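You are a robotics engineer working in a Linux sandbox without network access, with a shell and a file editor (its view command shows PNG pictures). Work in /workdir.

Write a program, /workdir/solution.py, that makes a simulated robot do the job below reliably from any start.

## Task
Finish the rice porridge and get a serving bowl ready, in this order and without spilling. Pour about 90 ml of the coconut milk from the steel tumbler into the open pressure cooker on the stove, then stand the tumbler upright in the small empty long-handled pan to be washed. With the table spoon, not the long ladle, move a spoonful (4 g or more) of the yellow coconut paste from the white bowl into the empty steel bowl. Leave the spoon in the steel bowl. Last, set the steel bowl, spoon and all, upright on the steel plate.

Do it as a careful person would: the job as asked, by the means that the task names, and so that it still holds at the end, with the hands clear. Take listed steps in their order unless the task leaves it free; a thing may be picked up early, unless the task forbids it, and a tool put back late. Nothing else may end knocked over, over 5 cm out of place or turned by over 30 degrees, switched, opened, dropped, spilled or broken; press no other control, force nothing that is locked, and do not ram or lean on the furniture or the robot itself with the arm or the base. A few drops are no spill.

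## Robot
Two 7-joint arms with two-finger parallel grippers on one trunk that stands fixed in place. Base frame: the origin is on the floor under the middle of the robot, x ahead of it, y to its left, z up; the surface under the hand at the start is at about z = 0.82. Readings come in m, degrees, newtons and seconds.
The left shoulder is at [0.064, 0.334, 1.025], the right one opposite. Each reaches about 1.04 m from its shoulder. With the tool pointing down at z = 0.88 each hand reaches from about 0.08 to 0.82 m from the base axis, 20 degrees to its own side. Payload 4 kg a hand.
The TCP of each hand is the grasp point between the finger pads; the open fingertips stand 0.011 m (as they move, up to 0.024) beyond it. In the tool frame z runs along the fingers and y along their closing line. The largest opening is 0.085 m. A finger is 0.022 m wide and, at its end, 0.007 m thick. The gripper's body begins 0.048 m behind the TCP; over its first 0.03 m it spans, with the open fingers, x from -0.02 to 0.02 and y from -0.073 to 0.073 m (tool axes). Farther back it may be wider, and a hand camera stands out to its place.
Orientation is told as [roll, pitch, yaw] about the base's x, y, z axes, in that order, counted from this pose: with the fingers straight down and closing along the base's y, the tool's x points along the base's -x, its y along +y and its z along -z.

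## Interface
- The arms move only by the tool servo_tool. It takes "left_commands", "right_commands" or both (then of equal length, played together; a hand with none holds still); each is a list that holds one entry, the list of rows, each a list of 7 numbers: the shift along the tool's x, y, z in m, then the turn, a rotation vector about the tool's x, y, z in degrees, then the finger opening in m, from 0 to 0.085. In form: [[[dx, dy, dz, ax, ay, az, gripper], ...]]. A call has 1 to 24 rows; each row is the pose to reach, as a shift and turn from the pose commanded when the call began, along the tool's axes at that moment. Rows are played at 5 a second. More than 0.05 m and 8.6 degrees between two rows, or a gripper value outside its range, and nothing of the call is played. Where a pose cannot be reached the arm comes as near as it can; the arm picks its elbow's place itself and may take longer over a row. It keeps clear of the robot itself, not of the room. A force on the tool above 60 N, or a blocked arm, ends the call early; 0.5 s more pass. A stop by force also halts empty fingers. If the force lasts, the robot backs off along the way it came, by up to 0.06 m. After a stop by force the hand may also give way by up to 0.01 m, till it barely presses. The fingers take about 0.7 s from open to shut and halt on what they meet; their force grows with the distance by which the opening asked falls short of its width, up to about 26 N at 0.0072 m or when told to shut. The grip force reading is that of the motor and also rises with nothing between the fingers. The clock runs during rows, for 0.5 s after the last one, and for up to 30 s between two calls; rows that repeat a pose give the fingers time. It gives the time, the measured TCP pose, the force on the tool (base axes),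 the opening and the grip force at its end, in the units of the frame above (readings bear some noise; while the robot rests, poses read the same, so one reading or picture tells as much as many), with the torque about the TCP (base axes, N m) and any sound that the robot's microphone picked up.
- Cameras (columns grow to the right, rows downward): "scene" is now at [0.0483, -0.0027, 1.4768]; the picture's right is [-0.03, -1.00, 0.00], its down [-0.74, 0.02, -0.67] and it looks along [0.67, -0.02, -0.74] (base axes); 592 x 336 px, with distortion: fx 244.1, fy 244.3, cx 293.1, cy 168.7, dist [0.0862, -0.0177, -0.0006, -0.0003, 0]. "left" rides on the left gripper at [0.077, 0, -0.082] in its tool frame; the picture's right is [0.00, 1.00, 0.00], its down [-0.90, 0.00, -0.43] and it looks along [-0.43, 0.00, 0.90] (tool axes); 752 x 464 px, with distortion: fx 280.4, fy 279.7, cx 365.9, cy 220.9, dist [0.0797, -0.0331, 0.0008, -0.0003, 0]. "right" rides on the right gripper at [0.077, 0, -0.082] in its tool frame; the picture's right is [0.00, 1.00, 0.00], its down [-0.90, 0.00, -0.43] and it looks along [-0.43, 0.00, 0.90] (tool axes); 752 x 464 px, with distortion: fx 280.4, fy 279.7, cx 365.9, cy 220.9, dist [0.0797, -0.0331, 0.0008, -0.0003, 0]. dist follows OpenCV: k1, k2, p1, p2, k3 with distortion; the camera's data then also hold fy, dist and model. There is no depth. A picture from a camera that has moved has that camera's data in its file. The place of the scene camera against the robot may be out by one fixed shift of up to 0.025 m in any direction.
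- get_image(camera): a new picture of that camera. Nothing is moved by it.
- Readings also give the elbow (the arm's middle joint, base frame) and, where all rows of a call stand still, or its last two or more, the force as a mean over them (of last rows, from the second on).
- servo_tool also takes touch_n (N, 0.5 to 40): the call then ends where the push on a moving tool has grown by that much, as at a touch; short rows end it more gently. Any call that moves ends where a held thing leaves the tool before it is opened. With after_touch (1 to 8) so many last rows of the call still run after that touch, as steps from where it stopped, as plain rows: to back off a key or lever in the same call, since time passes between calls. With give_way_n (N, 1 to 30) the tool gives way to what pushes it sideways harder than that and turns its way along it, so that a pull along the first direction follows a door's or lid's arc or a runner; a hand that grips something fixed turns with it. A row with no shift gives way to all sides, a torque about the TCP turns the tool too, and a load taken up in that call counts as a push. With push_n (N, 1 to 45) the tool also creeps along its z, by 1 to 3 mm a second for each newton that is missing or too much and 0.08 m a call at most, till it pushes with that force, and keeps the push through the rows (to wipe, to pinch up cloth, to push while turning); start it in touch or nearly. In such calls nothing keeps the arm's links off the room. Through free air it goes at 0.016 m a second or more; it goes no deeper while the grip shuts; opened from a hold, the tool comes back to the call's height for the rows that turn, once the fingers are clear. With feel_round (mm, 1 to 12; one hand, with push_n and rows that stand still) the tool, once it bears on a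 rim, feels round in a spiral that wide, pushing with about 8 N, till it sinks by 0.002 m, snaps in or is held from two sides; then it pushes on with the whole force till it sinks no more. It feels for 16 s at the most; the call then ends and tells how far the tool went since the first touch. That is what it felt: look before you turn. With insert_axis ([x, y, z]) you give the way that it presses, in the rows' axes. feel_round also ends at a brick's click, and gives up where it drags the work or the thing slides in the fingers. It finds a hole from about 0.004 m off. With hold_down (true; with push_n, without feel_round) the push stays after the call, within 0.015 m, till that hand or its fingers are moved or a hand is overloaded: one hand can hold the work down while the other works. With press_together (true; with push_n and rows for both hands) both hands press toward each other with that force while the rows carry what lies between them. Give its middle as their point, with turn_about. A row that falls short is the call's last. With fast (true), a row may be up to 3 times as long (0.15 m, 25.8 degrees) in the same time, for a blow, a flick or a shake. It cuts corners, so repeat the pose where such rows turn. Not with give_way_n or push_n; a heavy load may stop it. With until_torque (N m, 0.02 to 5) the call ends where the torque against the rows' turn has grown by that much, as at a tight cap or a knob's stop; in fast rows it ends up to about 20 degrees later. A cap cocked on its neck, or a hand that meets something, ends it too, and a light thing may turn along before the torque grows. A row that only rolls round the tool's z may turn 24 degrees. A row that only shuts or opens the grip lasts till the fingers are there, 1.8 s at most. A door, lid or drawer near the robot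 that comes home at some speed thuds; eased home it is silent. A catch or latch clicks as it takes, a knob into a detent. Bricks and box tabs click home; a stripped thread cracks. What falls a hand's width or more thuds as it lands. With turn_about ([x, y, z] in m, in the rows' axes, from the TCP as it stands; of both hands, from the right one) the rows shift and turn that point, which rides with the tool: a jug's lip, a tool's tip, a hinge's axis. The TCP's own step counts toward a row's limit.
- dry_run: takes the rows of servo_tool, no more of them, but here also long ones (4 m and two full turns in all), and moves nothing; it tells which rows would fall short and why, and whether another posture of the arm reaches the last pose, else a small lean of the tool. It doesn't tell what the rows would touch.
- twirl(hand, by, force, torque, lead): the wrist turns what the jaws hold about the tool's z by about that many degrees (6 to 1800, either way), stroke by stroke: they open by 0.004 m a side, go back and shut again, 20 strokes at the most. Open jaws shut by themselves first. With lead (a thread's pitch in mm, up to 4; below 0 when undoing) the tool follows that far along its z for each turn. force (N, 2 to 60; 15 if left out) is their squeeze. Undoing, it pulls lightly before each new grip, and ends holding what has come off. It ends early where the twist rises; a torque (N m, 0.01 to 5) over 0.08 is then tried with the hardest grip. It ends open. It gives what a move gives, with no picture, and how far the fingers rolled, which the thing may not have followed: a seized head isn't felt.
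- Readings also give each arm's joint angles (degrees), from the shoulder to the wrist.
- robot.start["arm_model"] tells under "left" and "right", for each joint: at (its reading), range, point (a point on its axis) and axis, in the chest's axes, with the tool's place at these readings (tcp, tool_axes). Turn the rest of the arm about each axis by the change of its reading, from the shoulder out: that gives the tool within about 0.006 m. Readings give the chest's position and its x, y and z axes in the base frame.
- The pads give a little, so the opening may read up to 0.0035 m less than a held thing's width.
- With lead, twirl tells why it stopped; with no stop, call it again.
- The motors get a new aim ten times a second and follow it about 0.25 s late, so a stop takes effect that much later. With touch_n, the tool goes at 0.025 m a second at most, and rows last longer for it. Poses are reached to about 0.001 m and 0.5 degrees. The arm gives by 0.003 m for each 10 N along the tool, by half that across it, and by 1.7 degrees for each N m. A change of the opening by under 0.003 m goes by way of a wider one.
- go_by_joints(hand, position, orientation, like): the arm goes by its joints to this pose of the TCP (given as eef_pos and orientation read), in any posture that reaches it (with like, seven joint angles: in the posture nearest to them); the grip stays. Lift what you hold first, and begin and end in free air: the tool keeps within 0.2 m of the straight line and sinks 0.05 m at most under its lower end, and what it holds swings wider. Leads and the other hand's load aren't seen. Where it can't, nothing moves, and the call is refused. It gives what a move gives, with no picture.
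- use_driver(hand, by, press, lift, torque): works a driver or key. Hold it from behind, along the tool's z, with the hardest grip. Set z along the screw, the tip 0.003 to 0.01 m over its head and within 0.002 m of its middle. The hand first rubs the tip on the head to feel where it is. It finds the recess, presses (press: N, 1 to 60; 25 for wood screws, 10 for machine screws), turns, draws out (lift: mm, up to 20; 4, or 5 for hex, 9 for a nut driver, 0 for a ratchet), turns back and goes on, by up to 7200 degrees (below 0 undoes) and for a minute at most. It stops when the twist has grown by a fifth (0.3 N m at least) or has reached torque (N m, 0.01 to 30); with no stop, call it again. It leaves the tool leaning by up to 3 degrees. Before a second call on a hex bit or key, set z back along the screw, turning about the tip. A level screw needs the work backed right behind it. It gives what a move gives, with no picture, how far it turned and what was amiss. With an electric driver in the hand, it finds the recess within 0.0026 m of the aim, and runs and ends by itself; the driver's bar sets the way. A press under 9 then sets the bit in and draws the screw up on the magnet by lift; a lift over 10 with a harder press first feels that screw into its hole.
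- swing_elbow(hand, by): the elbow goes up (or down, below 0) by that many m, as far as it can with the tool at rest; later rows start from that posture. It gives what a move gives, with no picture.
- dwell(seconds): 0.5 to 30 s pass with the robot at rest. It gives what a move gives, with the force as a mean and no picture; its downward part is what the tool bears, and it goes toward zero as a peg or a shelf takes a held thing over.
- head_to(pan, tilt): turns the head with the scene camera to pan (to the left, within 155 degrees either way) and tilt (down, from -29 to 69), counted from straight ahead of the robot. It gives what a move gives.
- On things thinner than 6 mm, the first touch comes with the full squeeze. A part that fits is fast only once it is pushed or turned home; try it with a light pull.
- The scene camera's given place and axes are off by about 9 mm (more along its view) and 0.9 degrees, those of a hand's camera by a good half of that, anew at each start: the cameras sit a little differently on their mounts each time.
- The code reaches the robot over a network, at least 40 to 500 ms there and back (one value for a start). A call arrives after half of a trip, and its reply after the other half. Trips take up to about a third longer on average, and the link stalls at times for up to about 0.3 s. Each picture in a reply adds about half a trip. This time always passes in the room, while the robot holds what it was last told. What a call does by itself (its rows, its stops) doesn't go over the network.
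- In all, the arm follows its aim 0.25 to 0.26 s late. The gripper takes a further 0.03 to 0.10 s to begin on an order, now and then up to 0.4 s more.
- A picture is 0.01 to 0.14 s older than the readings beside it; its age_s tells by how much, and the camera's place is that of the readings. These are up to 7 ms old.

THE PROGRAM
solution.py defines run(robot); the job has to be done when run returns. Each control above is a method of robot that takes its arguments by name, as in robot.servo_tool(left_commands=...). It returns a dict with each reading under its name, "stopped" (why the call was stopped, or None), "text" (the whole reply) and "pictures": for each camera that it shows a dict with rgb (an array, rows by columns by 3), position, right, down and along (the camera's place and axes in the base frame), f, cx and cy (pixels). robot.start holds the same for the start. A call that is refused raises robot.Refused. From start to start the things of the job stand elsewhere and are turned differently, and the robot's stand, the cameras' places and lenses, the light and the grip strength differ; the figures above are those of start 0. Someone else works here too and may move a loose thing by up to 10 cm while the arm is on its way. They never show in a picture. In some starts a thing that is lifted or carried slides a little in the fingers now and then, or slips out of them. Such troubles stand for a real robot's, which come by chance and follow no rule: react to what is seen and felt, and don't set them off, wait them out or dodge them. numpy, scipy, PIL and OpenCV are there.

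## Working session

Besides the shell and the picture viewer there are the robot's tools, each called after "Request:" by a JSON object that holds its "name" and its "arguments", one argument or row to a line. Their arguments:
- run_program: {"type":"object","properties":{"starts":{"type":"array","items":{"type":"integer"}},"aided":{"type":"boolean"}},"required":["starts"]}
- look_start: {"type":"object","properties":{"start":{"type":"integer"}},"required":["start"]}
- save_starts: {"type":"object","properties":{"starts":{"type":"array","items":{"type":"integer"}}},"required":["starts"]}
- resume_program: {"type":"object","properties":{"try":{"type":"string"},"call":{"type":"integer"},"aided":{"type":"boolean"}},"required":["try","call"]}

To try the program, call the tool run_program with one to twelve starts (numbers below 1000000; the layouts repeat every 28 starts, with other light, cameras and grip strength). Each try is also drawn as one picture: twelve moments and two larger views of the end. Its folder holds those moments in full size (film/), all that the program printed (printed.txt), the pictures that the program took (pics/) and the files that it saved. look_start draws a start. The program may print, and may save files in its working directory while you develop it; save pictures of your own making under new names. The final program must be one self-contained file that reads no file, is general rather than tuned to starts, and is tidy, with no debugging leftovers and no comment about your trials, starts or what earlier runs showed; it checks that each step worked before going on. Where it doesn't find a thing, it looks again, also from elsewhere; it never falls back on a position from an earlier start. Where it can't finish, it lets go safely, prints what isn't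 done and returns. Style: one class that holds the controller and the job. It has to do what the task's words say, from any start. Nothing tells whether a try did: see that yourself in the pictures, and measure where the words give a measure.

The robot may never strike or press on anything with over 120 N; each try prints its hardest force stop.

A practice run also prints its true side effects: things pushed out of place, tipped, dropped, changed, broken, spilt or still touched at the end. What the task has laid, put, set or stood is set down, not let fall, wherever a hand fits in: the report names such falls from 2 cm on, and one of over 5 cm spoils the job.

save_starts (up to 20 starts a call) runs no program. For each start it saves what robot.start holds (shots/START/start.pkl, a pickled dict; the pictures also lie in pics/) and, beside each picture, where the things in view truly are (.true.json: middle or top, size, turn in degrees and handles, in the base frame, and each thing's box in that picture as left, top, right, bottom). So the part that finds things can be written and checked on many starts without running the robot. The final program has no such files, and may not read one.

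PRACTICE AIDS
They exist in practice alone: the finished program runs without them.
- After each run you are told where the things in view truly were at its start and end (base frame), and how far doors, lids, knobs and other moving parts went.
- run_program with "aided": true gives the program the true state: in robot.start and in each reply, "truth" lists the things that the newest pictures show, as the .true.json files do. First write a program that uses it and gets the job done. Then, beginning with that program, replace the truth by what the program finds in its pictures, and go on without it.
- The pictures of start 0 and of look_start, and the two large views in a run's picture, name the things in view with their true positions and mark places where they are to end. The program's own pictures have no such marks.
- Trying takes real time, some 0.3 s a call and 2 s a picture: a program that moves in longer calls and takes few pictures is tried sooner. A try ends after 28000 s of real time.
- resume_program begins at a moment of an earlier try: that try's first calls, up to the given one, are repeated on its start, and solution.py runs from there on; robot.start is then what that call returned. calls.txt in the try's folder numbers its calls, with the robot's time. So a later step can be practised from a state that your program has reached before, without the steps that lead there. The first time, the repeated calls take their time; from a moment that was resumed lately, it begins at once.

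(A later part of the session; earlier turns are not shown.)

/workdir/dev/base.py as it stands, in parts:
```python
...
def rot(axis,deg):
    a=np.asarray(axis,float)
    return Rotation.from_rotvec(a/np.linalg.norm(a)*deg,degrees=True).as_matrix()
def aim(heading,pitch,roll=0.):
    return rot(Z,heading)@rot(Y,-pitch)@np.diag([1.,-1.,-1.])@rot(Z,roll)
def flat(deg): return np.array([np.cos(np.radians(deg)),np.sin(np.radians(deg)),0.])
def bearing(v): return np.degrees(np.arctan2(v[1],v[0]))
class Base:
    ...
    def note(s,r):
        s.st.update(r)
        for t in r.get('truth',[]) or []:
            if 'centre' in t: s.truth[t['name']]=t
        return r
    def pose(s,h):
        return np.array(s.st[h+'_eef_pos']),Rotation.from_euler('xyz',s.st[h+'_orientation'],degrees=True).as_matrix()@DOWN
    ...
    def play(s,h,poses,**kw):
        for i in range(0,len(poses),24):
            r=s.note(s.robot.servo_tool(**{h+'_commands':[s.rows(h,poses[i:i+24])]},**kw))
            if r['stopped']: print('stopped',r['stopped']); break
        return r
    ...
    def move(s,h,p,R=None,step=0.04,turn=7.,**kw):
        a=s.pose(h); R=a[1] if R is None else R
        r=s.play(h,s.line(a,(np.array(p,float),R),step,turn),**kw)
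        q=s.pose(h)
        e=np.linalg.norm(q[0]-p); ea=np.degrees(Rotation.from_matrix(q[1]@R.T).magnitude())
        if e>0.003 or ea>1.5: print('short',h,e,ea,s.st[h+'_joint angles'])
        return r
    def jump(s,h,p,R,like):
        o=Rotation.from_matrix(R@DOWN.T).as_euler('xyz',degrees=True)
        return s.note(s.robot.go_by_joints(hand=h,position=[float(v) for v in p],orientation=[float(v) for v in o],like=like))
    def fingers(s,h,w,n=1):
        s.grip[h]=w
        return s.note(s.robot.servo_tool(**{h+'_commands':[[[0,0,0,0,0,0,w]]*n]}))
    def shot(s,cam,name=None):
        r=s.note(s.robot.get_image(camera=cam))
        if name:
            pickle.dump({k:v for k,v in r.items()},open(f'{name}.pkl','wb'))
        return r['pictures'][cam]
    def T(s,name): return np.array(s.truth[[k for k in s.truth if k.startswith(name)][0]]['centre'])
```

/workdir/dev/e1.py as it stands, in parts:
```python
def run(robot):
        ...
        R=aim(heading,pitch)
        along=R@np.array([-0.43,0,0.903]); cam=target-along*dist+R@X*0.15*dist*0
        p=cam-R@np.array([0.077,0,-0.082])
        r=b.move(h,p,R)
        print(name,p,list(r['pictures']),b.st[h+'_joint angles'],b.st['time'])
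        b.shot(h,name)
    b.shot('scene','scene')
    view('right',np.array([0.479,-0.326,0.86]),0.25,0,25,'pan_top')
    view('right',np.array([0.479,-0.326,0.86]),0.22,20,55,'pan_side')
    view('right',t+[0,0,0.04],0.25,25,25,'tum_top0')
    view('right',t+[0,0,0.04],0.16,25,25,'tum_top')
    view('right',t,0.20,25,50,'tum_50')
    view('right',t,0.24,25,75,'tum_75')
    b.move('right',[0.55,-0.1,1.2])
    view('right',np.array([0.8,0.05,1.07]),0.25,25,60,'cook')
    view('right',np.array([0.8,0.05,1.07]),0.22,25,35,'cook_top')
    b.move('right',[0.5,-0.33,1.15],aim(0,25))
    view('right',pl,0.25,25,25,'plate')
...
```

View /workdir/out/a.png

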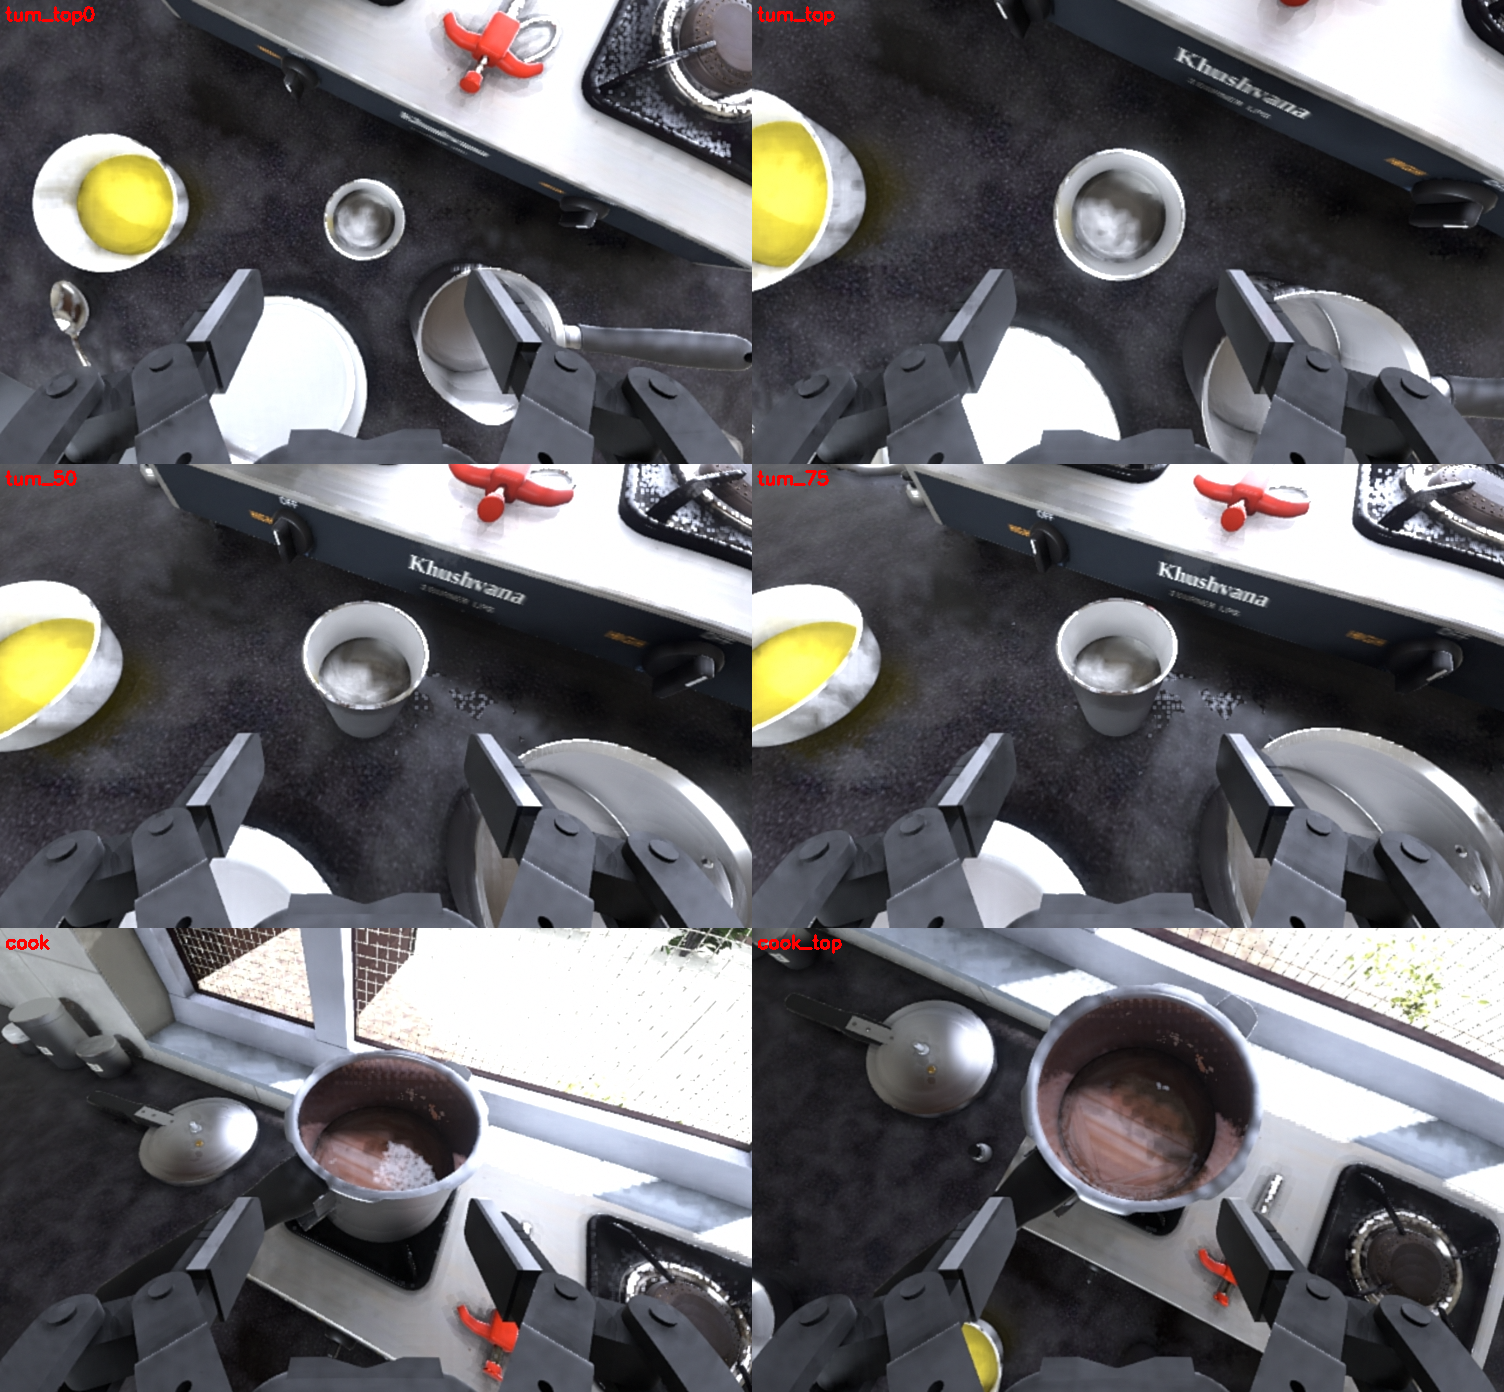

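View /workdir/out/b.png

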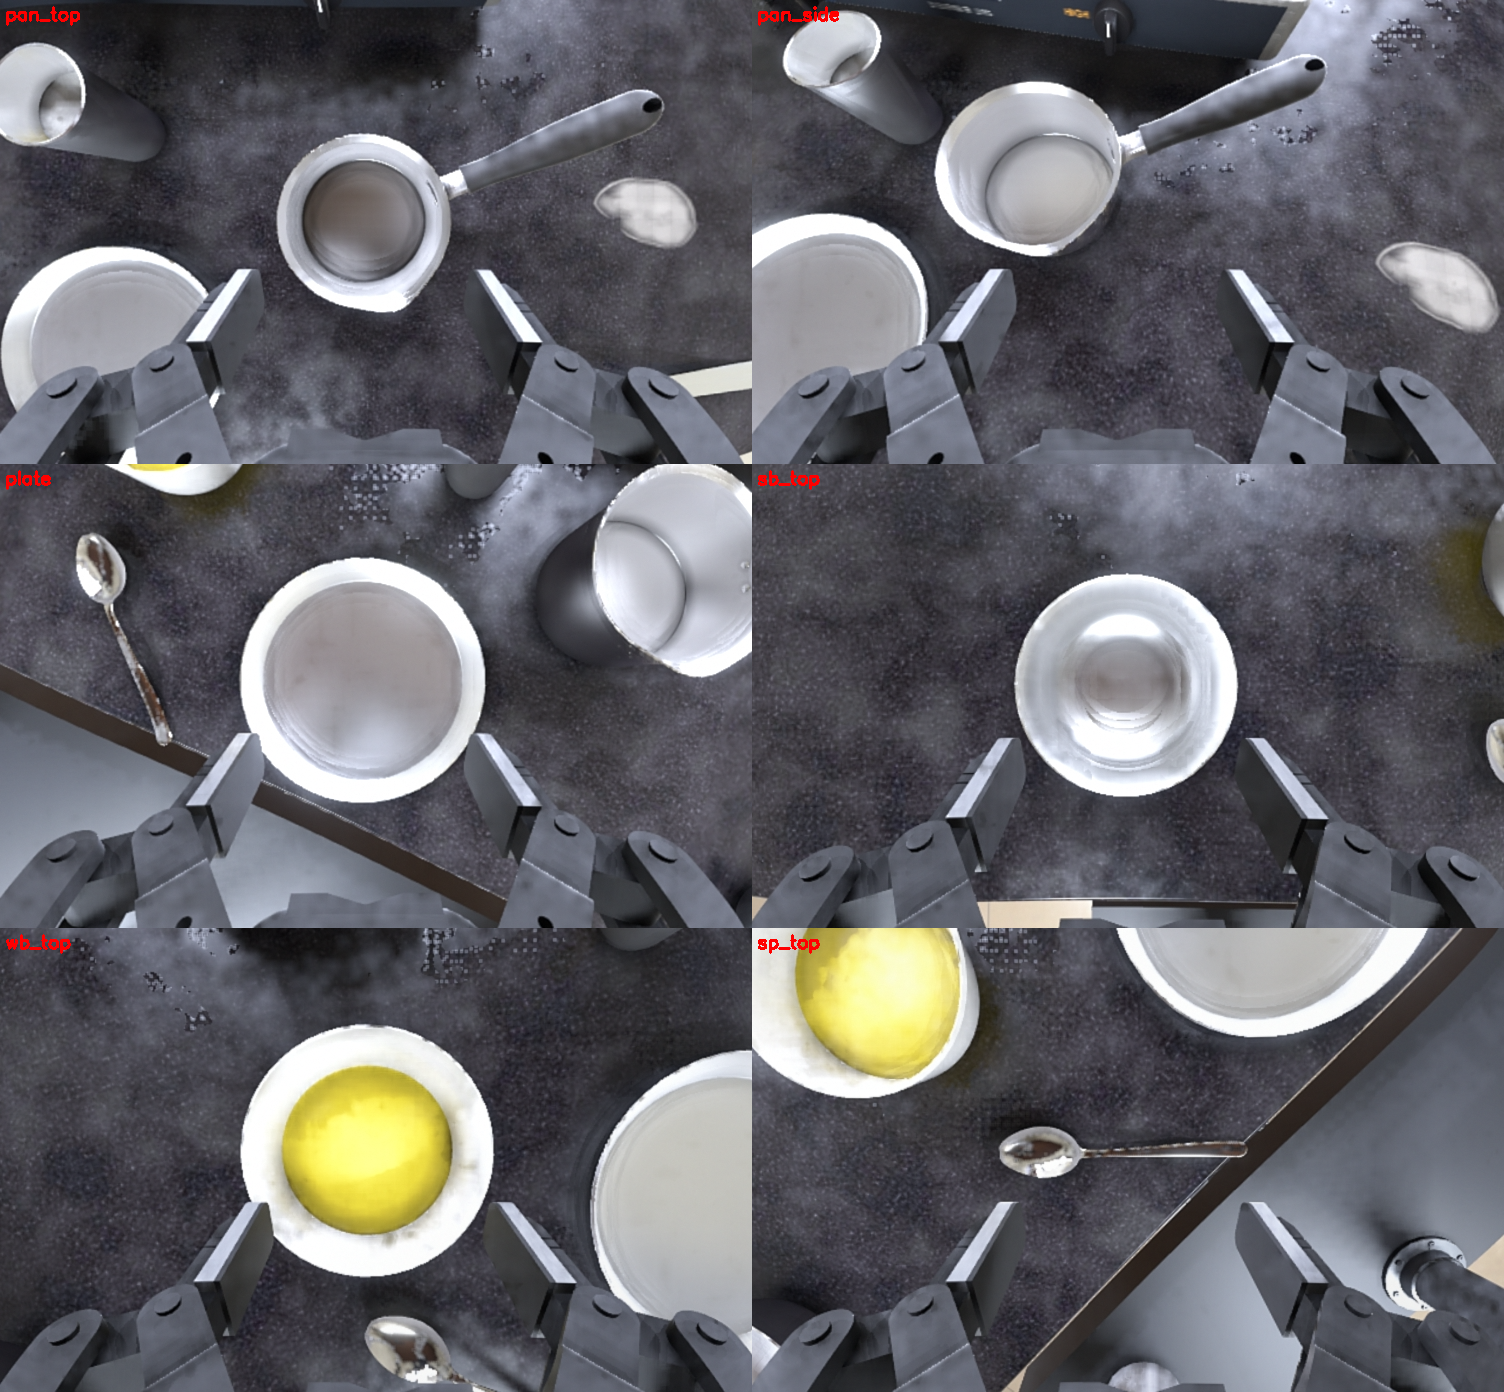

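```bash
cd /workdir; cat > dev/cam.py <<'E'
import numpy as np, cv2, pickle
from scipy.spatial.transform import Rotation
from scipy.optimize import least_squares
from scipy.ndimage import map_coordinates
class View:
    def __init__(s,pic,fix=np.zeros(6)):
        s.pic=pic; s.rgb=pic['rgb']; s.f=np.array([pic['f'],pic['fy']]); s.c=np.array([pic['cx'],pic['cy']]); s.k=np.array(pic['dist'],float)
        u,_,vt=np.linalg.svd(np.array([pic['right'],pic['down'],pic['along']]).T); s.R0=u@vt; s.p0=np.array(pic['position'],float)
        s.gray=cv2.cvtColor(s.rgb,cv2.COLOR_RGB2GRAY).astype(np.float32); s.set(fix)
    def set(s,fix):
        s.p=s.p0+s.R0@fix[:3]; s.R=s.R0@Rotation.from_rotvec(fix[3:6]).as_matrix(); s.fs=1+(fix[6] if len(fix)>6 else 0)
    def px(s,P):
        q=(np.asarray(P)-s.p)@s.R; x=q[...,0]/q[...,2]; y=q[...,1]/q[...,2]; r2=x*x+y*y; k=s.k
        g=1+k[0]*r2+k[1]*r2*r2
        return np.stack([x*g+2*k[2]*x*y+k[3]*(r2+2*x*x),y*g+k[2]*(r2+2*y*y)+2*k[3]*x*y],-1)*s.f*s.fs+s.c
    def rays(s,uv):
        d=(np.asarray(uv,float)-s.c)/s.f/s.fs; x=d[...,0].copy(); y=d[...,1].copy(); k=s.k
        for _ in range(8):
            r2=x*x+y*y; g=1+k[0]*r2+k[1]*r2*r2
            x,y=(d[...,0]-2*k[2]*x*y-k[3]*(r2+2*x*x))/g,(d[...,1]-k[2]*(r2+2*y*y)-2*k[3]*x*y)/g
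        return np.stack([x,y,np.ones_like(x)],-1)@s.R.T
    def on(s,uv,z):
        d=s.rays(uv); return s.p+d*((z-s.p[2])/d[...,2])[...,None]
    def at(s,P,img=None):
        uv=s.px(P); return map_coordinates(s.gray if img is None else img,[uv[...,1],uv[...,0]],order=1,cval=np.nan)
def load(f,fix=np.zeros(6)):
    d=pickle.load(open(f,'rb')); return View(list(d['pictures'].values())[0],fix)
def circ(c,r,n=120):
    a=np.linspace(0,2*np.pi,n,endpoint=False); return np.array(c)+r*np.stack([np.cos(a),np.sin(a),0*a],-1)
def edge(v,c,r,band,n=120,img=None,sign=1):
    d=circ([0,0,0],1,n); rr=np.arange(r-band,r+band,0.0002)
    P=np.array(c)+d[:,None]*rr[None,:,None]; g=v.at(P,img)
    from scipy.ndimage import gaussian_filter1d
    dg=-sign*gaussian_filter1d(g,3,axis=1,order=1); dg=np.nan_to_num(dg)
    i=dg.argmax(1); ok=dg.max(1)>1.0
    return v.px(P[np.arange(n),i])[ok]
def fitc(v,uv,z):
    P=v.on(uv,z)[:,:2]; c=P.mean(0); r=np.linalg.norm(P-c,axis=1).mean()
    o=least_squares(lambda x:np.linalg.norm(P-x[:2],axis=1)-x[2],[*c,r],loss='cauchy',f_scale=0.0005)
    return o.x,np.abs(o.fun)<0.001
def crop(v,P,half,scale,curves=[],pts=[]):
    uv=v.px(P); x0,y0=int(uv[0]-half),int(uv[1]-half)
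    M=np.array([[scale,0,-x0*scale],[0,scale,-y0*scale]],float)
    im=cv2.warpAffine(v.rgb[:,:,::-1],M,(2*half*scale,2*half*scale),flags=cv2.INTER_CUBIC)
    for C in curves:
        for q in v.px(C): cv2.circle(im,tuple(np.round((q-[x0,y0])*scale).astype(int)),1,(0,0,255),-1)
    for U in pts:
        for q in U: cv2.circle(im,tuple(np.round((q-[x0,y0])*scale).astype(int)),1,(0,255,0),-1)
    return im
E
cat > /tmp/t.py <<'E'
import sys; sys.path.insert(0,'/workdir/dev')
from cam import *
np.set_printoptions(precision=4,suppress=True,linewidth=170)
R='runs/002_start0/'
obs={'right':[('tum_top0',[.566,-.1,.912],.0345),('tum_top',[.566,-.1,.912],.0345),('tum_50',[.566,-.1,.912],.0345),('tum_75',[.566,-.1,.912],.0345),('pan_top',[.566,-.1,.912],.0345),('pan_side',[.566,-.1,.912],.0345),('plate',[.35,-.09,.84],.104),('tum_top0',[.475,.13,.879],.066),('pan_top',[.35,-.09,.84],.104)],
'left':[('sb_top',[.391,.43,.871],.066),('sb_side',[.391,.43,.871],.066),('wb_top0',[.475,.13,.879],.066),('wb_top',[.475,.13,.879],.066),('wb_side',[.475,.13,.879],.066),('wb_top0',[.35,-.09,.84],.104),('sp_top',[.35,-.09,.84],.104),('wb_top0',[.566,-.1,.912],.0345)]}
for h in obs:
    fix=np.zeros(7); V=[load(R+o[0]+'.pkl') for o in obs[h]]
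    for band in (0.008,0.004,0.002):
        E=[]
        for v,o in zip(V,obs[h]):
            v.set(fix); E.append(edge(v,o[1],o[2],band))
        def res(x):
            out=[]
            for v,o,e in zip(V,obs[h],E):
                v.set(x); P=v.on(e,o[1][2]); out.append(np.linalg.norm((P-o[1])[:,:2],axis=1)-o[2])
            return np.r_[np.concatenate(out),x[6]*0.3]
        fix=least_squares(res,fix,loss='cauchy',f_scale=band/6,x_scale=[.01]*7).x
    print(h,fix)
    for v,o,e in zip(V,obs[h],E):
        v.set(fix); x,ok=fitc(v,e,o[1][2]); print(o[0],x-[*o[1][:2],o[2]],ok.sum())
    np.save(f'out/fix0_{h}.npy',fix)
E
python3 /tmp/t.py
```

```text
right [-0.0012  0.0025  0.008   0.0081  0.011  -0.0084 -0.044 ]
tum_top0 [0.0003 0.0002 0.001 ] 120
tum_top [0.0002 0.0004 0.0001] 120
tum_50 [-0.0002 -0.0002  0.0001] 120
tum_75 [-0.0002 -0.0003  0.0002] 118
pan_top [-0.0002 -0.0011  0.0008] 67
pan_side [-0.0004 -0.001   0.0007] 92
plate [ 0.0001  0.0002 -0.0001] 118
tum_top0 [ 0.0001 -0.0002  0.0002] 117
pan_top [-0.0001 -0.0003  0.0011] 55
left [-0.0042  0.0024  0.0017  0.0038 -0.0046  0.0018  0.0009]
sb_top [ 0.0001 -0.0004  0.001 ] 120
sb_side [0.     0.0001 0.0011] 120
wb_top0 [ 0.     -0.     -0.0001] 120
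wb_top [ 0.0002 -0.0001 -0.0002] 113
wb_side [-0.0004 -0.0001 -0.0002] 120
wb_top0 [0.0005 0.0005 0.0004] 72
sp_top [-0.0002  0.0012  0.    ] 43
wb_top0 [-0.0018 -0.0016 -0.0009] 26
```

```bash
cd /workdir; cat > dev/ba.py <<'E'
from cam import *
import itertools,time
def feats(v):
    g=cv2.cvtColor(v.rgb,cv2.COLOR_RGB2GRAY); g=(255*(g/255.)**0.6).astype(np.uint8)
    m=np.full(g.shape,255,np.uint8); m[340:]=0; m[255:,160:285]=0; m[255:,450:580]=0
    k,d=cv2.SIFT_create(contrastThreshold=0.012).detectAndCompute(g,m)
    return np.array([a.pt for a in k]),d
def gap(a,b,ua,ub):
    da=a.rays(ua); db=b.rays(ub); da/=np.linalg.norm(da,axis=1)[:,None]; db/=np.linalg.norm(db,axis=1)[:,None]
    n=np.cross(da,db); nn=np.linalg.norm(n,axis=1); w=b.p-a.p
    ta=np.einsum('ij,ij->i',np.cross(w,db),n)/nn**2; tb=np.einsum('ij,ij->i',np.cross(w,da),n)/nn**2
    return (n@w)/nn/np.hypot(ta,tb)*280,(a.p+da*ta[:,None]+b.p+db*tb[:,None])/2,nn
def calibrate(V,usef=False,verbose=True):
    F=[feats(v) for v in V]; M=[]
    for i,j in itertools.combinations(range(len(V)),2):
        if np.linalg.norm(V[i].p-V[j].p)<0.03: continue
        mm=[m for m,n in cv2.BFMatcher().knnMatch(F[i][1],F[j][1],k=2) if m.distance<0.7*n.distance]
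        if len(mm)<8: continue
        ua=F[i][0][[m.queryIdx for m in mm]]; ub=F[j][0][[m.trainIdx for m in mm]]
        g,P,nn=gap(V[i],V[j],ua,ub); ok=(np.abs(g)<8)&(P[:,2]>0.79)&(P[:,2]<1.1)&(nn>0.1)
        if ok.sum()>5: M.append((i,j,ua[ok],ub[ok]))
    def res(x):
        for v in V: v.set(x)
        return np.r_[np.concatenate([gap(V[i],V[j],a,b)[0] for i,j,a,b in M]),x[:3]/0.005*0.3,x[3:6]/0.01*0.3,x[6]/(0.02 if usef else 1e-5)*0.3]
    x=np.zeros(7)
    for fs in(2,0.7,0.3):
        o=least_squares(res,x,loss='cauchy',f_scale=fs,x_scale=[.01]*7); x=o.x
    for v in V: v.set(x)
    if verbose:
        print(x,'n',len(o.fun),'med',np.median(np.abs(o.fun)),'sd',0.3*np.sqrt(np.diag(np.linalg.inv(o.jac.T@o.jac))))
        for i,j,a,b in M:
            g,P,_=gap(V[i],V[j],a,b); z=P[(np.abs(g)<0.6)&(P[:,2]<0.835),2]
            print(i,j,len(g),'%.2f'%np.median(np.abs(g)),len(z),np.percentile(z,[25,50,75]) if len(z) else '')
    return x
E
cat > /tmp/t.py <<'E'
import sys; sys.path.insert(0,'/workdir/dev')
from ba import *
np.set_printoptions(precision=4,suppress=True,linewidth=170)
R='runs/002_start0/'
for h,names in (('right','pan_top pan_side tum_top0 tum_top tum_50 tum_75 cook cook_top plate'),('left','sb_top sb_side wb_top0 wb_top wb_side sp_top sp_side')):
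    V=[load(R+n+'.pkl') for n in names.split()]
    t=time.time(); x=calibrate(V,True); print(time.time()-t)
    x=calibrate(V,False,False); print(x)
    np.save(f'out/fix0_{h}.npy',x)
E
python3 /tmp/t.py
```

```text
[ 0.0002  0.0033 -0.0025  0.0095  0.0086 -0.006   0.0011] n 1002 med 0.07068588175083355 sd [0.0003 0.0002 0.0004 0.0005 0.0005 0.0004 0.0017]
0 1 124 0.07 121 [0.8178 0.8185 0.8194]
0 2 34 0.09 34 [0.8183 0.8185 0.8187]
0 3 69 0.07 68 [0.8185 0.8186 0.8188]
0 4 34 0.05 34 [0.8185 0.8188 0.8188]
0 5 26 0.08 26 [0.8187 0.8188 0.819 ]
0 8 27 0.09 27 [0.8189 0.819  0.8191]
1 2 8 0.02 7 [0.8185 0.8187 0.8188]
1 5 8 0.22 3 [0.819  0.819  0.8191]
1 8 178 0.05 178 [0.819  0.8191 0.8192]
2 3 150 0.09 141 [0.8172 0.818  0.8185]
2 4 32 0.11 27 [0.8181 0.8184 0.8186]
2 5 14 0.27 9 [0.8188 0.8191 0.8191]
2 7 20 0.07 20 [0.8178 0.8181 0.8184]
2 8 26 0.05 24 [0.8186 0.8186 0.8188]
3 4 114 0.08 79 [0.8184 0.8187 0.8189]
3 5 63 0.12 30 [0.8189 0.8191 0.8193]
3 8 38 0.04 36 [0.8188 0.8188 0.8191]
5 8 6 0.08 5 [0.8187 0.819  0.819 ]
6 7 24 0.53 6 [0.8176 0.8184 0.8208]
6.500391006469727
[ 0.0002  0.0033 -0.0022  0.0095  0.0088 -0.0061  0.    ]
[-0.0042  0.0015  0.0031  0.0058 -0.0056  0.0017  0.0014] n 3278 med 0.07836066612312859 sd [0.0001 0.0001 0.0003 0.0004 0.0003 0.0003 0.0013]
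0 2 21 0.14 21 [0.8191 0.8192 0.8193]
0 3 28 0.12 28 [0.819  0.8191 0.8192]
0 4 32 0.12 32 [0.819  0.8191 0.8191]
0 5 273 0.06 272 [0.8192 0.8192 0.8193]
0 6 290 0.06 290 [0.8192 0.8192 0.8193]
1 2 33 0.06 33 [0.8187 0.8188 0.819 ]
1 3 16 0.06 16 [0.8188 0.8188 0.8188]
1 4 7 0.04 7 [0.8187 0.8187 0.8188]
1 5 225 0.06 225 [0.8188 0.8189 0.819 ]
1 6 279 0.06 278 [0.8188 0.8189 0.8189]
2 3 368 0.06 361 [0.8188 0.8192 0.8195]
2 4 216 0.09 210 [0.819  0.8193 0.8196]
2 5 58 0.10 54 [0.8186 0.8187 0.8189]
2 6 26 0.06 26 [0.8186 0.8187 0.8189]
3 4 422 0.05 419 [0.8189 0.8193 0.8196]
3 5 88 0.03 86 [0.8185 0.8187 0.8188]
3 6 6 0.03 6 [0.8187 0.8188 0.8189]
4 5 37 0.10 37 [0.8184 0.8187 0.8189]
4 6 8 0.01 8 [0.8187 0.8189 0.8189]
5 6 838 0.16 818 [0.8189 0.8194 0.8199]
8.350714445114136
[-0.0041  0.0014  0.0033  0.0059 -0.0056  0.0018  0.    ]
```

```bash
cd /workdir; cat > /tmp/t.py <<'E'
import sys; sys.path.insert(0,'/workdir/dev')
from cam import *
np.set_printoptions(precision=4,suppress=True,linewidth=170)
R='runs/002_start0/'
def meas(h,names,x0,bands=(0.006,0.003,0.0015),sign=1,img=None,name=''):
    V=[load(R+n+'.pkl',np.load(f'out/fix0_{h}.npy')) for n in names.split()]; x=np.array(x0,float)
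    for band in bands:
        E=[edge(v,x[:3],x[3],band,sign=sign,img=None if img is None else img(v)) for v in V]
        o=least_squares(lambda x:np.concatenate([np.linalg.norm((v.on(e,x[2])-x[:3])[:,:2],axis=1)-x[3] for v,e in zip(V,E)]),x,loss='cauchy',f_scale=band/6,x_scale=[.01]*4); x=o.x
    print(name,x,np.mean(np.abs(o.fun)<0.0006))
    return V,x,E
def yel(v):
    a=v.rgb.astype(np.float32); return np.minimum(a[...,0],a[...,1])-a[...,2]
ims=[]
V,x,E=meas('right','tum_top0 tum_top tum_50 tum_75 pan_top pan_side',[.566,-.1,.912,.0345],name='tum')
V,y,E=meas('right','tum_top0 tum_top tum_50 tum_75 pan_top pan_side',[.566,-.1,.870,.027],bands=(0.004,0.002),sign=-1,name='milk')
for v,e in zip(V,E): ims.append(crop(v,x[:3]-[0,0,0.03],90,3,[circ(x[:3],x[3]),circ(y[:3],y[3]),circ([*x[:2],.819],0.024)]))
V,x,E=meas('right','pan_top pan_side',[.479,-.326,.90,.066],bands=(0.01,0.005,0.002),name='pan')
V,y,E=meas('right','pan_top pan_side',[.479,-.326,.825,.06],sign=-1,name='pan floor')
for v,e in zip(V,E): ims.append(crop(v,x[:3]-[0,0,0.03],135,2,[circ(x[:3],x[3]),circ(y[:3],y[3])]))
V,x,E=meas('right','cook cook_top',[.843,.0,1.07,.085],bands=(0.02,0.01,0.005,0.002),sign=-1,name='cook')
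for v,e in zip(V,E): ims.append(crop(v,x[:3]-[0,0,0.03],135,2,[circ(x[:3],x[3])],[e]))
V,x,E=meas('right','plate pan_top pan_side tum_top0',[.35,-.09,.84,.104],name='plate')
V,x,E=meas('left','sb_top sb_side',[.391,.43,.871,.066],name='sb')
V,x,E=meas('left','wb_top0 wb_top wb_side sp_top',[.475,.13,.879,.066],name='wb')
V,y,E=meas('left','wb_top0 wb_top wb_side sp_top',[.475,.13,.85,.05],img=yel,name='paste')
for v,e in list(zip(V,E))[2:]: ims.append(crop(v,x[:3]-[0,0,0.02],135,2,[circ(x[:3],x[3]),circ(y[:3],y[3])],[e]))
cv2.imwrite('out/a.png',np.vstack([np.hstack(ims[i:i+3]) for i in range(0,12,3)]))
E
python3 /tmp/t.py
```

```text
tum [ 0.5665 -0.1009  0.9109  0.0358] 0.9539375928677564
milk [ 0.5704 -0.0984  0.865   0.0284] 0.592156862745098
pan [ 0.4792 -0.3268  0.9246  0.0581] 0.7847222222222222
pan floor [ 0.4792 -0.3264  0.8392  0.0602] 0.8613138686131386
cook [0.8255 0.0258 1.0988 0.0732] 0.41379310344827586
plate [ 0.3503 -0.0906  0.8368  0.1053] 0.9666666666666667
sb [0.3924 0.43   0.8716 0.0664] 0.9958333333333333
wb [0.4765 0.1295 0.877  0.0661] 0.9828431372549019
paste [0.4767 0.1296 0.8474 0.0535] 0.9903614457831326
```

View /workdir/out/a.png

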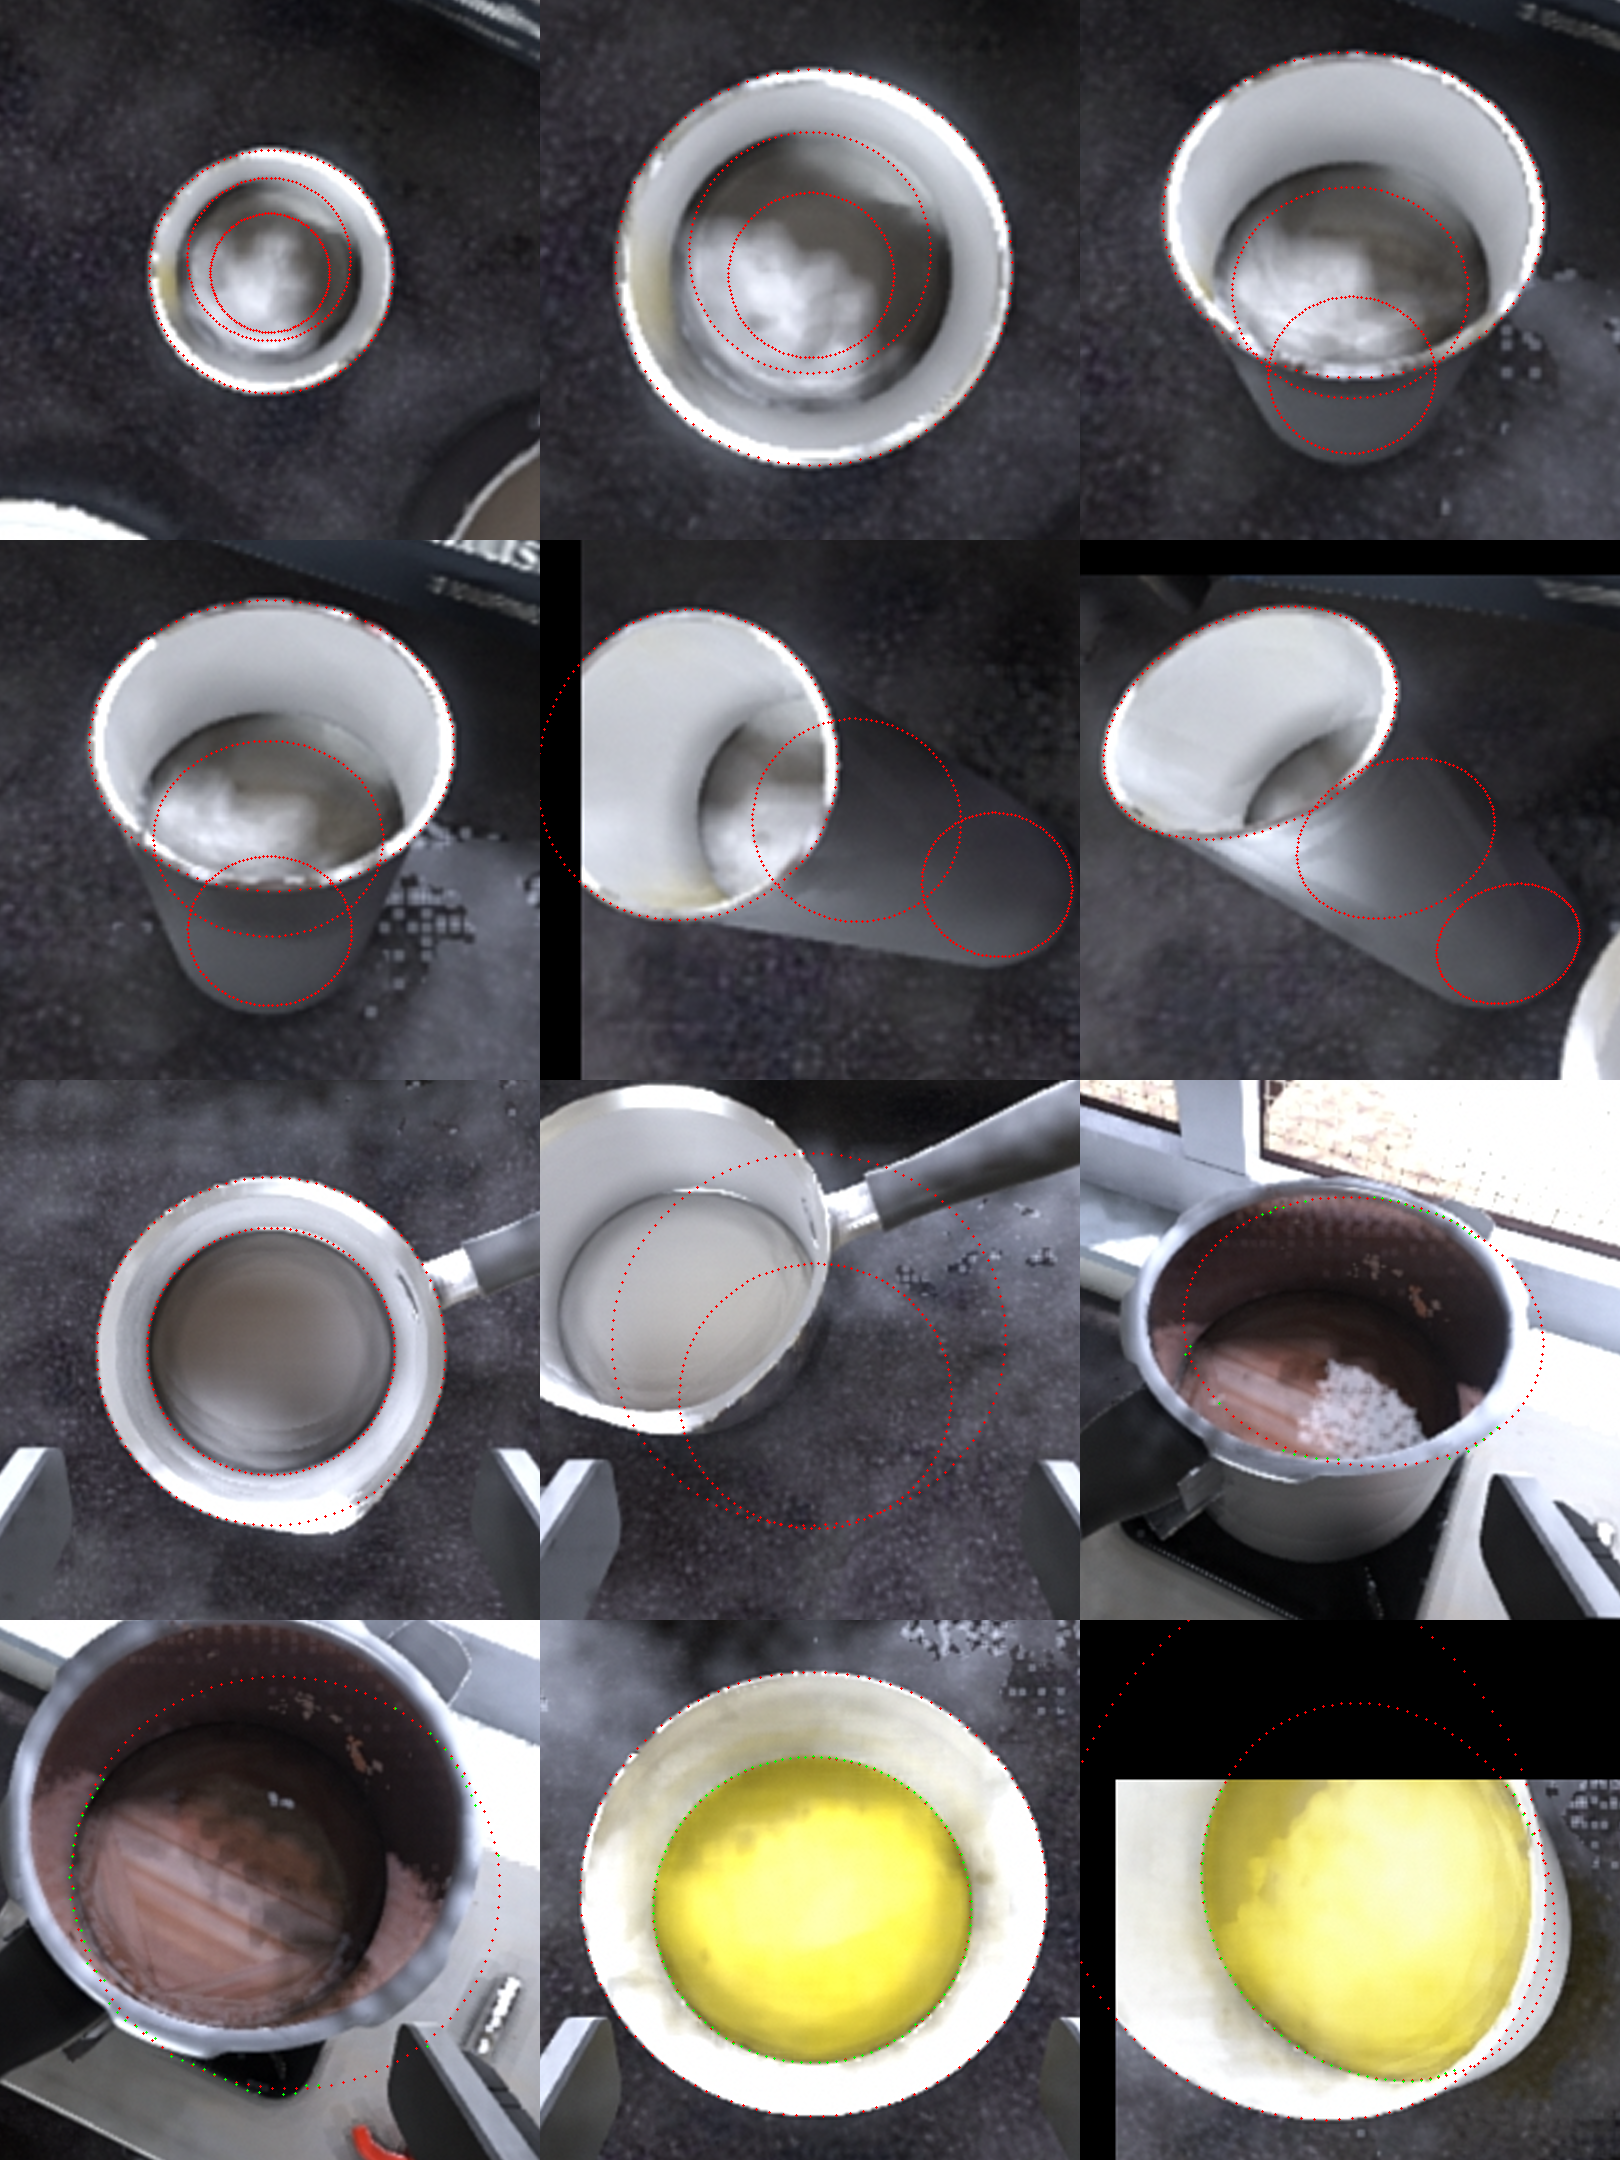

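```bash
cd /workdir; cat > dev/meas.py <<'E'
from cam import *
np.set_printoptions(precision=4,suppress=True,linewidth=170)
def meas(V,x0,bands=(0.006,0.003,0.0015),sign=1,img=None,name=''):
    x=np.array(x0,float)
    for band in bands:
        E=[edge(v,x[:3],x[3],band,sign=sign,img=None if img is None else img(v)) for v in V]
        o=least_squares(lambda x:np.concatenate([np.linalg.norm((v.on(e,x[2])-x[:3])[:,:2],axis=1)-x[3] for v,e in zip(V,E)]),x,loss='cauchy',f_scale=band/6,x_scale=[.01]*4); x=o.x
    print(name,x,np.mean(np.abs(o.fun)<0.0006))
    return V,x,E
def yel(v):
    a=v.rgb.astype(np.float32); return np.minimum(a[...,0],a[...,1])-a[...,2]
def grid(ims,nc,out):
    while len(ims)%nc: ims.append(np.zeros_like(ims[0]))
    cv2.imwrite(out,np.vstack([np.hstack(ims[i:i+nc]) for i in range(0,len(ims),nc)]))
E
cat > /tmp/t.py <<'E'
import sys; sys.path.insert(0,'/workdir/dev')
from meas import *
R='runs/002_start0/'
L=lambda h,names:[load(R+n+'.pkl',np.load(f'out/fix0_{h}.npy')) for n in names.split()]
ims=[]
V,y,E=meas(L('right','tum_top0 tum_top tum_50 tum_75 pan_top pan_side'),[.5665,-.1009,.879,.030],bands=(0.003,0.002,0.001),sign=-1,name='milk')
for v,e in list(zip(V,E))[2:5]: ims.append(crop(v,y[:3],90,2,[circ(y[:3],y[3]),circ([*y[:2],.819],0.027)]))
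V,x,E=meas(L('right','pan_side plate tum_top0 tum_top tum_50'),[.514,-.257,.90,.066],bands=(0.01,0.005,0.002),name='pan')
V,y,E=meas(V,[.514,-.257,.828,.062],sign=-1,name='pan floor')
for v,e in list(zip(V,E))[:3]: ims.append(crop(v,x[:3]-[0,0,0.03],180,1,[circ(x[:3],x[3]),circ(y[:3],y[3])]))
V,x,E=meas(L('right','cook cook_top'),[.843,.03,1.072,.08],bands=(0.015,0.01,0.005,0.002),sign=-1,name='cook')
for v,e in zip(V,E): ims.append(crop(v,x[:3]-[0,0,0.03],180,1,[circ(x[:3],x[3])],[e]))
grid(ims,3,'out/a.png')
E
python3 /tmp/t.py
```

```text
milk [ 0.5663 -0.1006  0.8794  0.0309] 1.0
pan [ 0.5138 -0.2571  0.8896  0.0691] 0.7934782608695652
pan floor [ 0.5139 -0.257   0.8248  0.0639] 0.7477477477477478
cook [0.8511 0.0489 1.0692 0.0881] 0.7074235807860262
```

View /workdir/out/a.png

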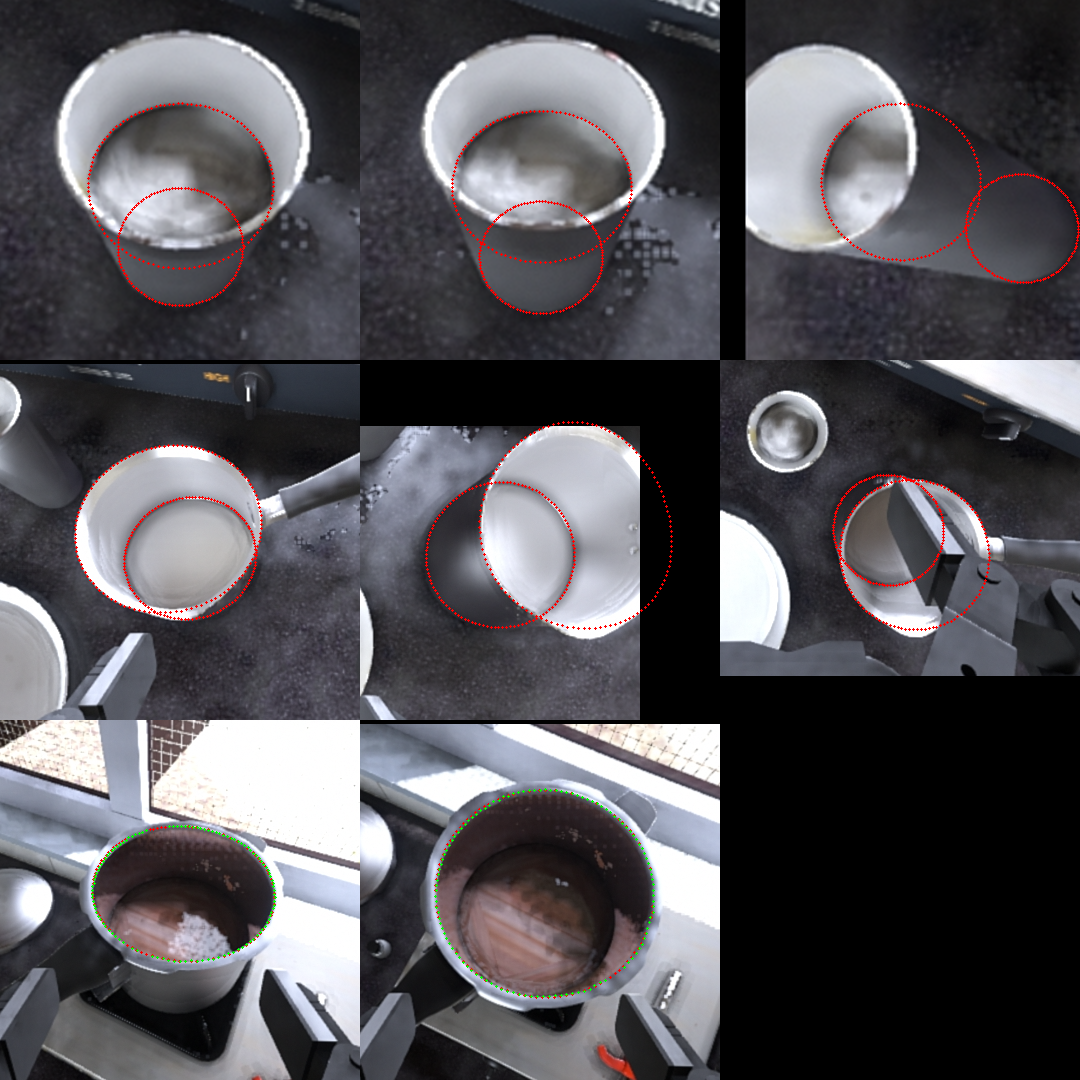

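```bash
cd /workdir; cat > dev/e2.py <<'E'
def run(robot):
    b=Base(robot)
    t=b.T('tumbler'); c=b.T('pressure')+[0.058,-0.009,0.069]
    b.jump('right',[0.5,-0.33,1.12],aim(0,25),[0,10,0,100,0,50,0])
    b.jump('left',[0.5,0.40,1.2],aim(0,25),[0,10,0,100,0,50,0])
    h='right'; sh=np.array([0.06,-0.335,1.025]); hd=bearing(t-sh); G=35
    R=aim(hd,G); p=np.array([t[0],t[1],0.912-0.022])
    b.move(h,p+[0,0,0.15],R); b.shot(h,'a0'); t=b.T('tumbler'); p[:2]=t[:2]
    b.move(h,p-R@Z*0.07,R); b.shot(h,'a1'); t=b.T('tumbler'); p[:2]=t[:2]
    def weigh(n):
        r=b.note(robot.dwell(seconds=30)); print(n,r['right_mean force'],r['right_ft_torque'],r['right_gripper_width'],r['right_grasp_force'])
    def tum(n):
        b.shot(h,n); print(n,b.st['time'],b.truth['tumbler of coconut milk'],b.st['right_eef_pos'],b.st['right_orientation'],b.st['right_gripper_width'],b.st['right_joint angles'])
    b.move(h,p,R,step=0.015); weigh('empty'); tum('a2')
    b.fingers(h,0.0); tum('a3')
    b.move(h,p+[0,0,0.1],R,step=0.015); tum('a4'); weigh('full')
    hd=bearing(c-sh); f=flat(hd); s=np.cross(Z,f)
    def P(lip,th):
        Rt=rot(s,-th); return lip-Rt@(-f*0.0345+Z*0.022),Rt@aim(hd,G)
    lip=c-f*0.015; lip[2]=1.15
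    b.move(h,*P(lip-f*0.22+Z*0.04,0),step=0.02,turn=3); tum('a5')
    b.move('left',[0.72,0.30,1.16],aim(-50,90))
    b.move(h,*P(lip+Z*0.02,25),step=0.015,turn=2); tum('a6'); b.shot('left','l6')
    th=25
    for t2 in (35,40,45,50,55,60):
        b.play(h,[P(lip+Z*0.02*(60-a)/35,a) for a in np.linspace(th,t2,7)[1:]]); th=t2
        tum(f'p{th}'); b.shot('left',f'l{th}'); weigh(th); b.shot(h,f'q{th}')
    b.play(h,[P(lip+Z*0.02*(60-a)/35,a) for a in np.linspace(th,25,12)[1:]])
    b.move(h,*P(lip-f*0.22+Z*0.04,0),step=0.015,turn=2); tum('a7'); weigh('after'); b.shot('left','l7')
    b.move(h,[0.5,-0.25,1.05],aim(10,G),step=0.02,turn=3); tum('a8'); b.shot('scene')
    pan=b.truth['milk pan']; pc=np.array(pan['centre'])-rot(Z,pan['yaw'])@np.array([0.0752,0.0038,0]); print(pan,pc)
    b.move(h,[pc[0],pc[1],0.99],aim(10,G),step=0.02); tum('a9')
    r=b.move(h,[pc[0],pc[1],0.885],step=0.005,touch_n=3); print(r['text']); tum('a10')
    b.fingers(h,0.085); tum('a11')
    p,R=b.pose(h); b.move(h,p-R@Z*0.1,step=0.015); tum('a12')
E
cat dev/base.py dev/e2.py > solution.py
```

```text
(no output)
```

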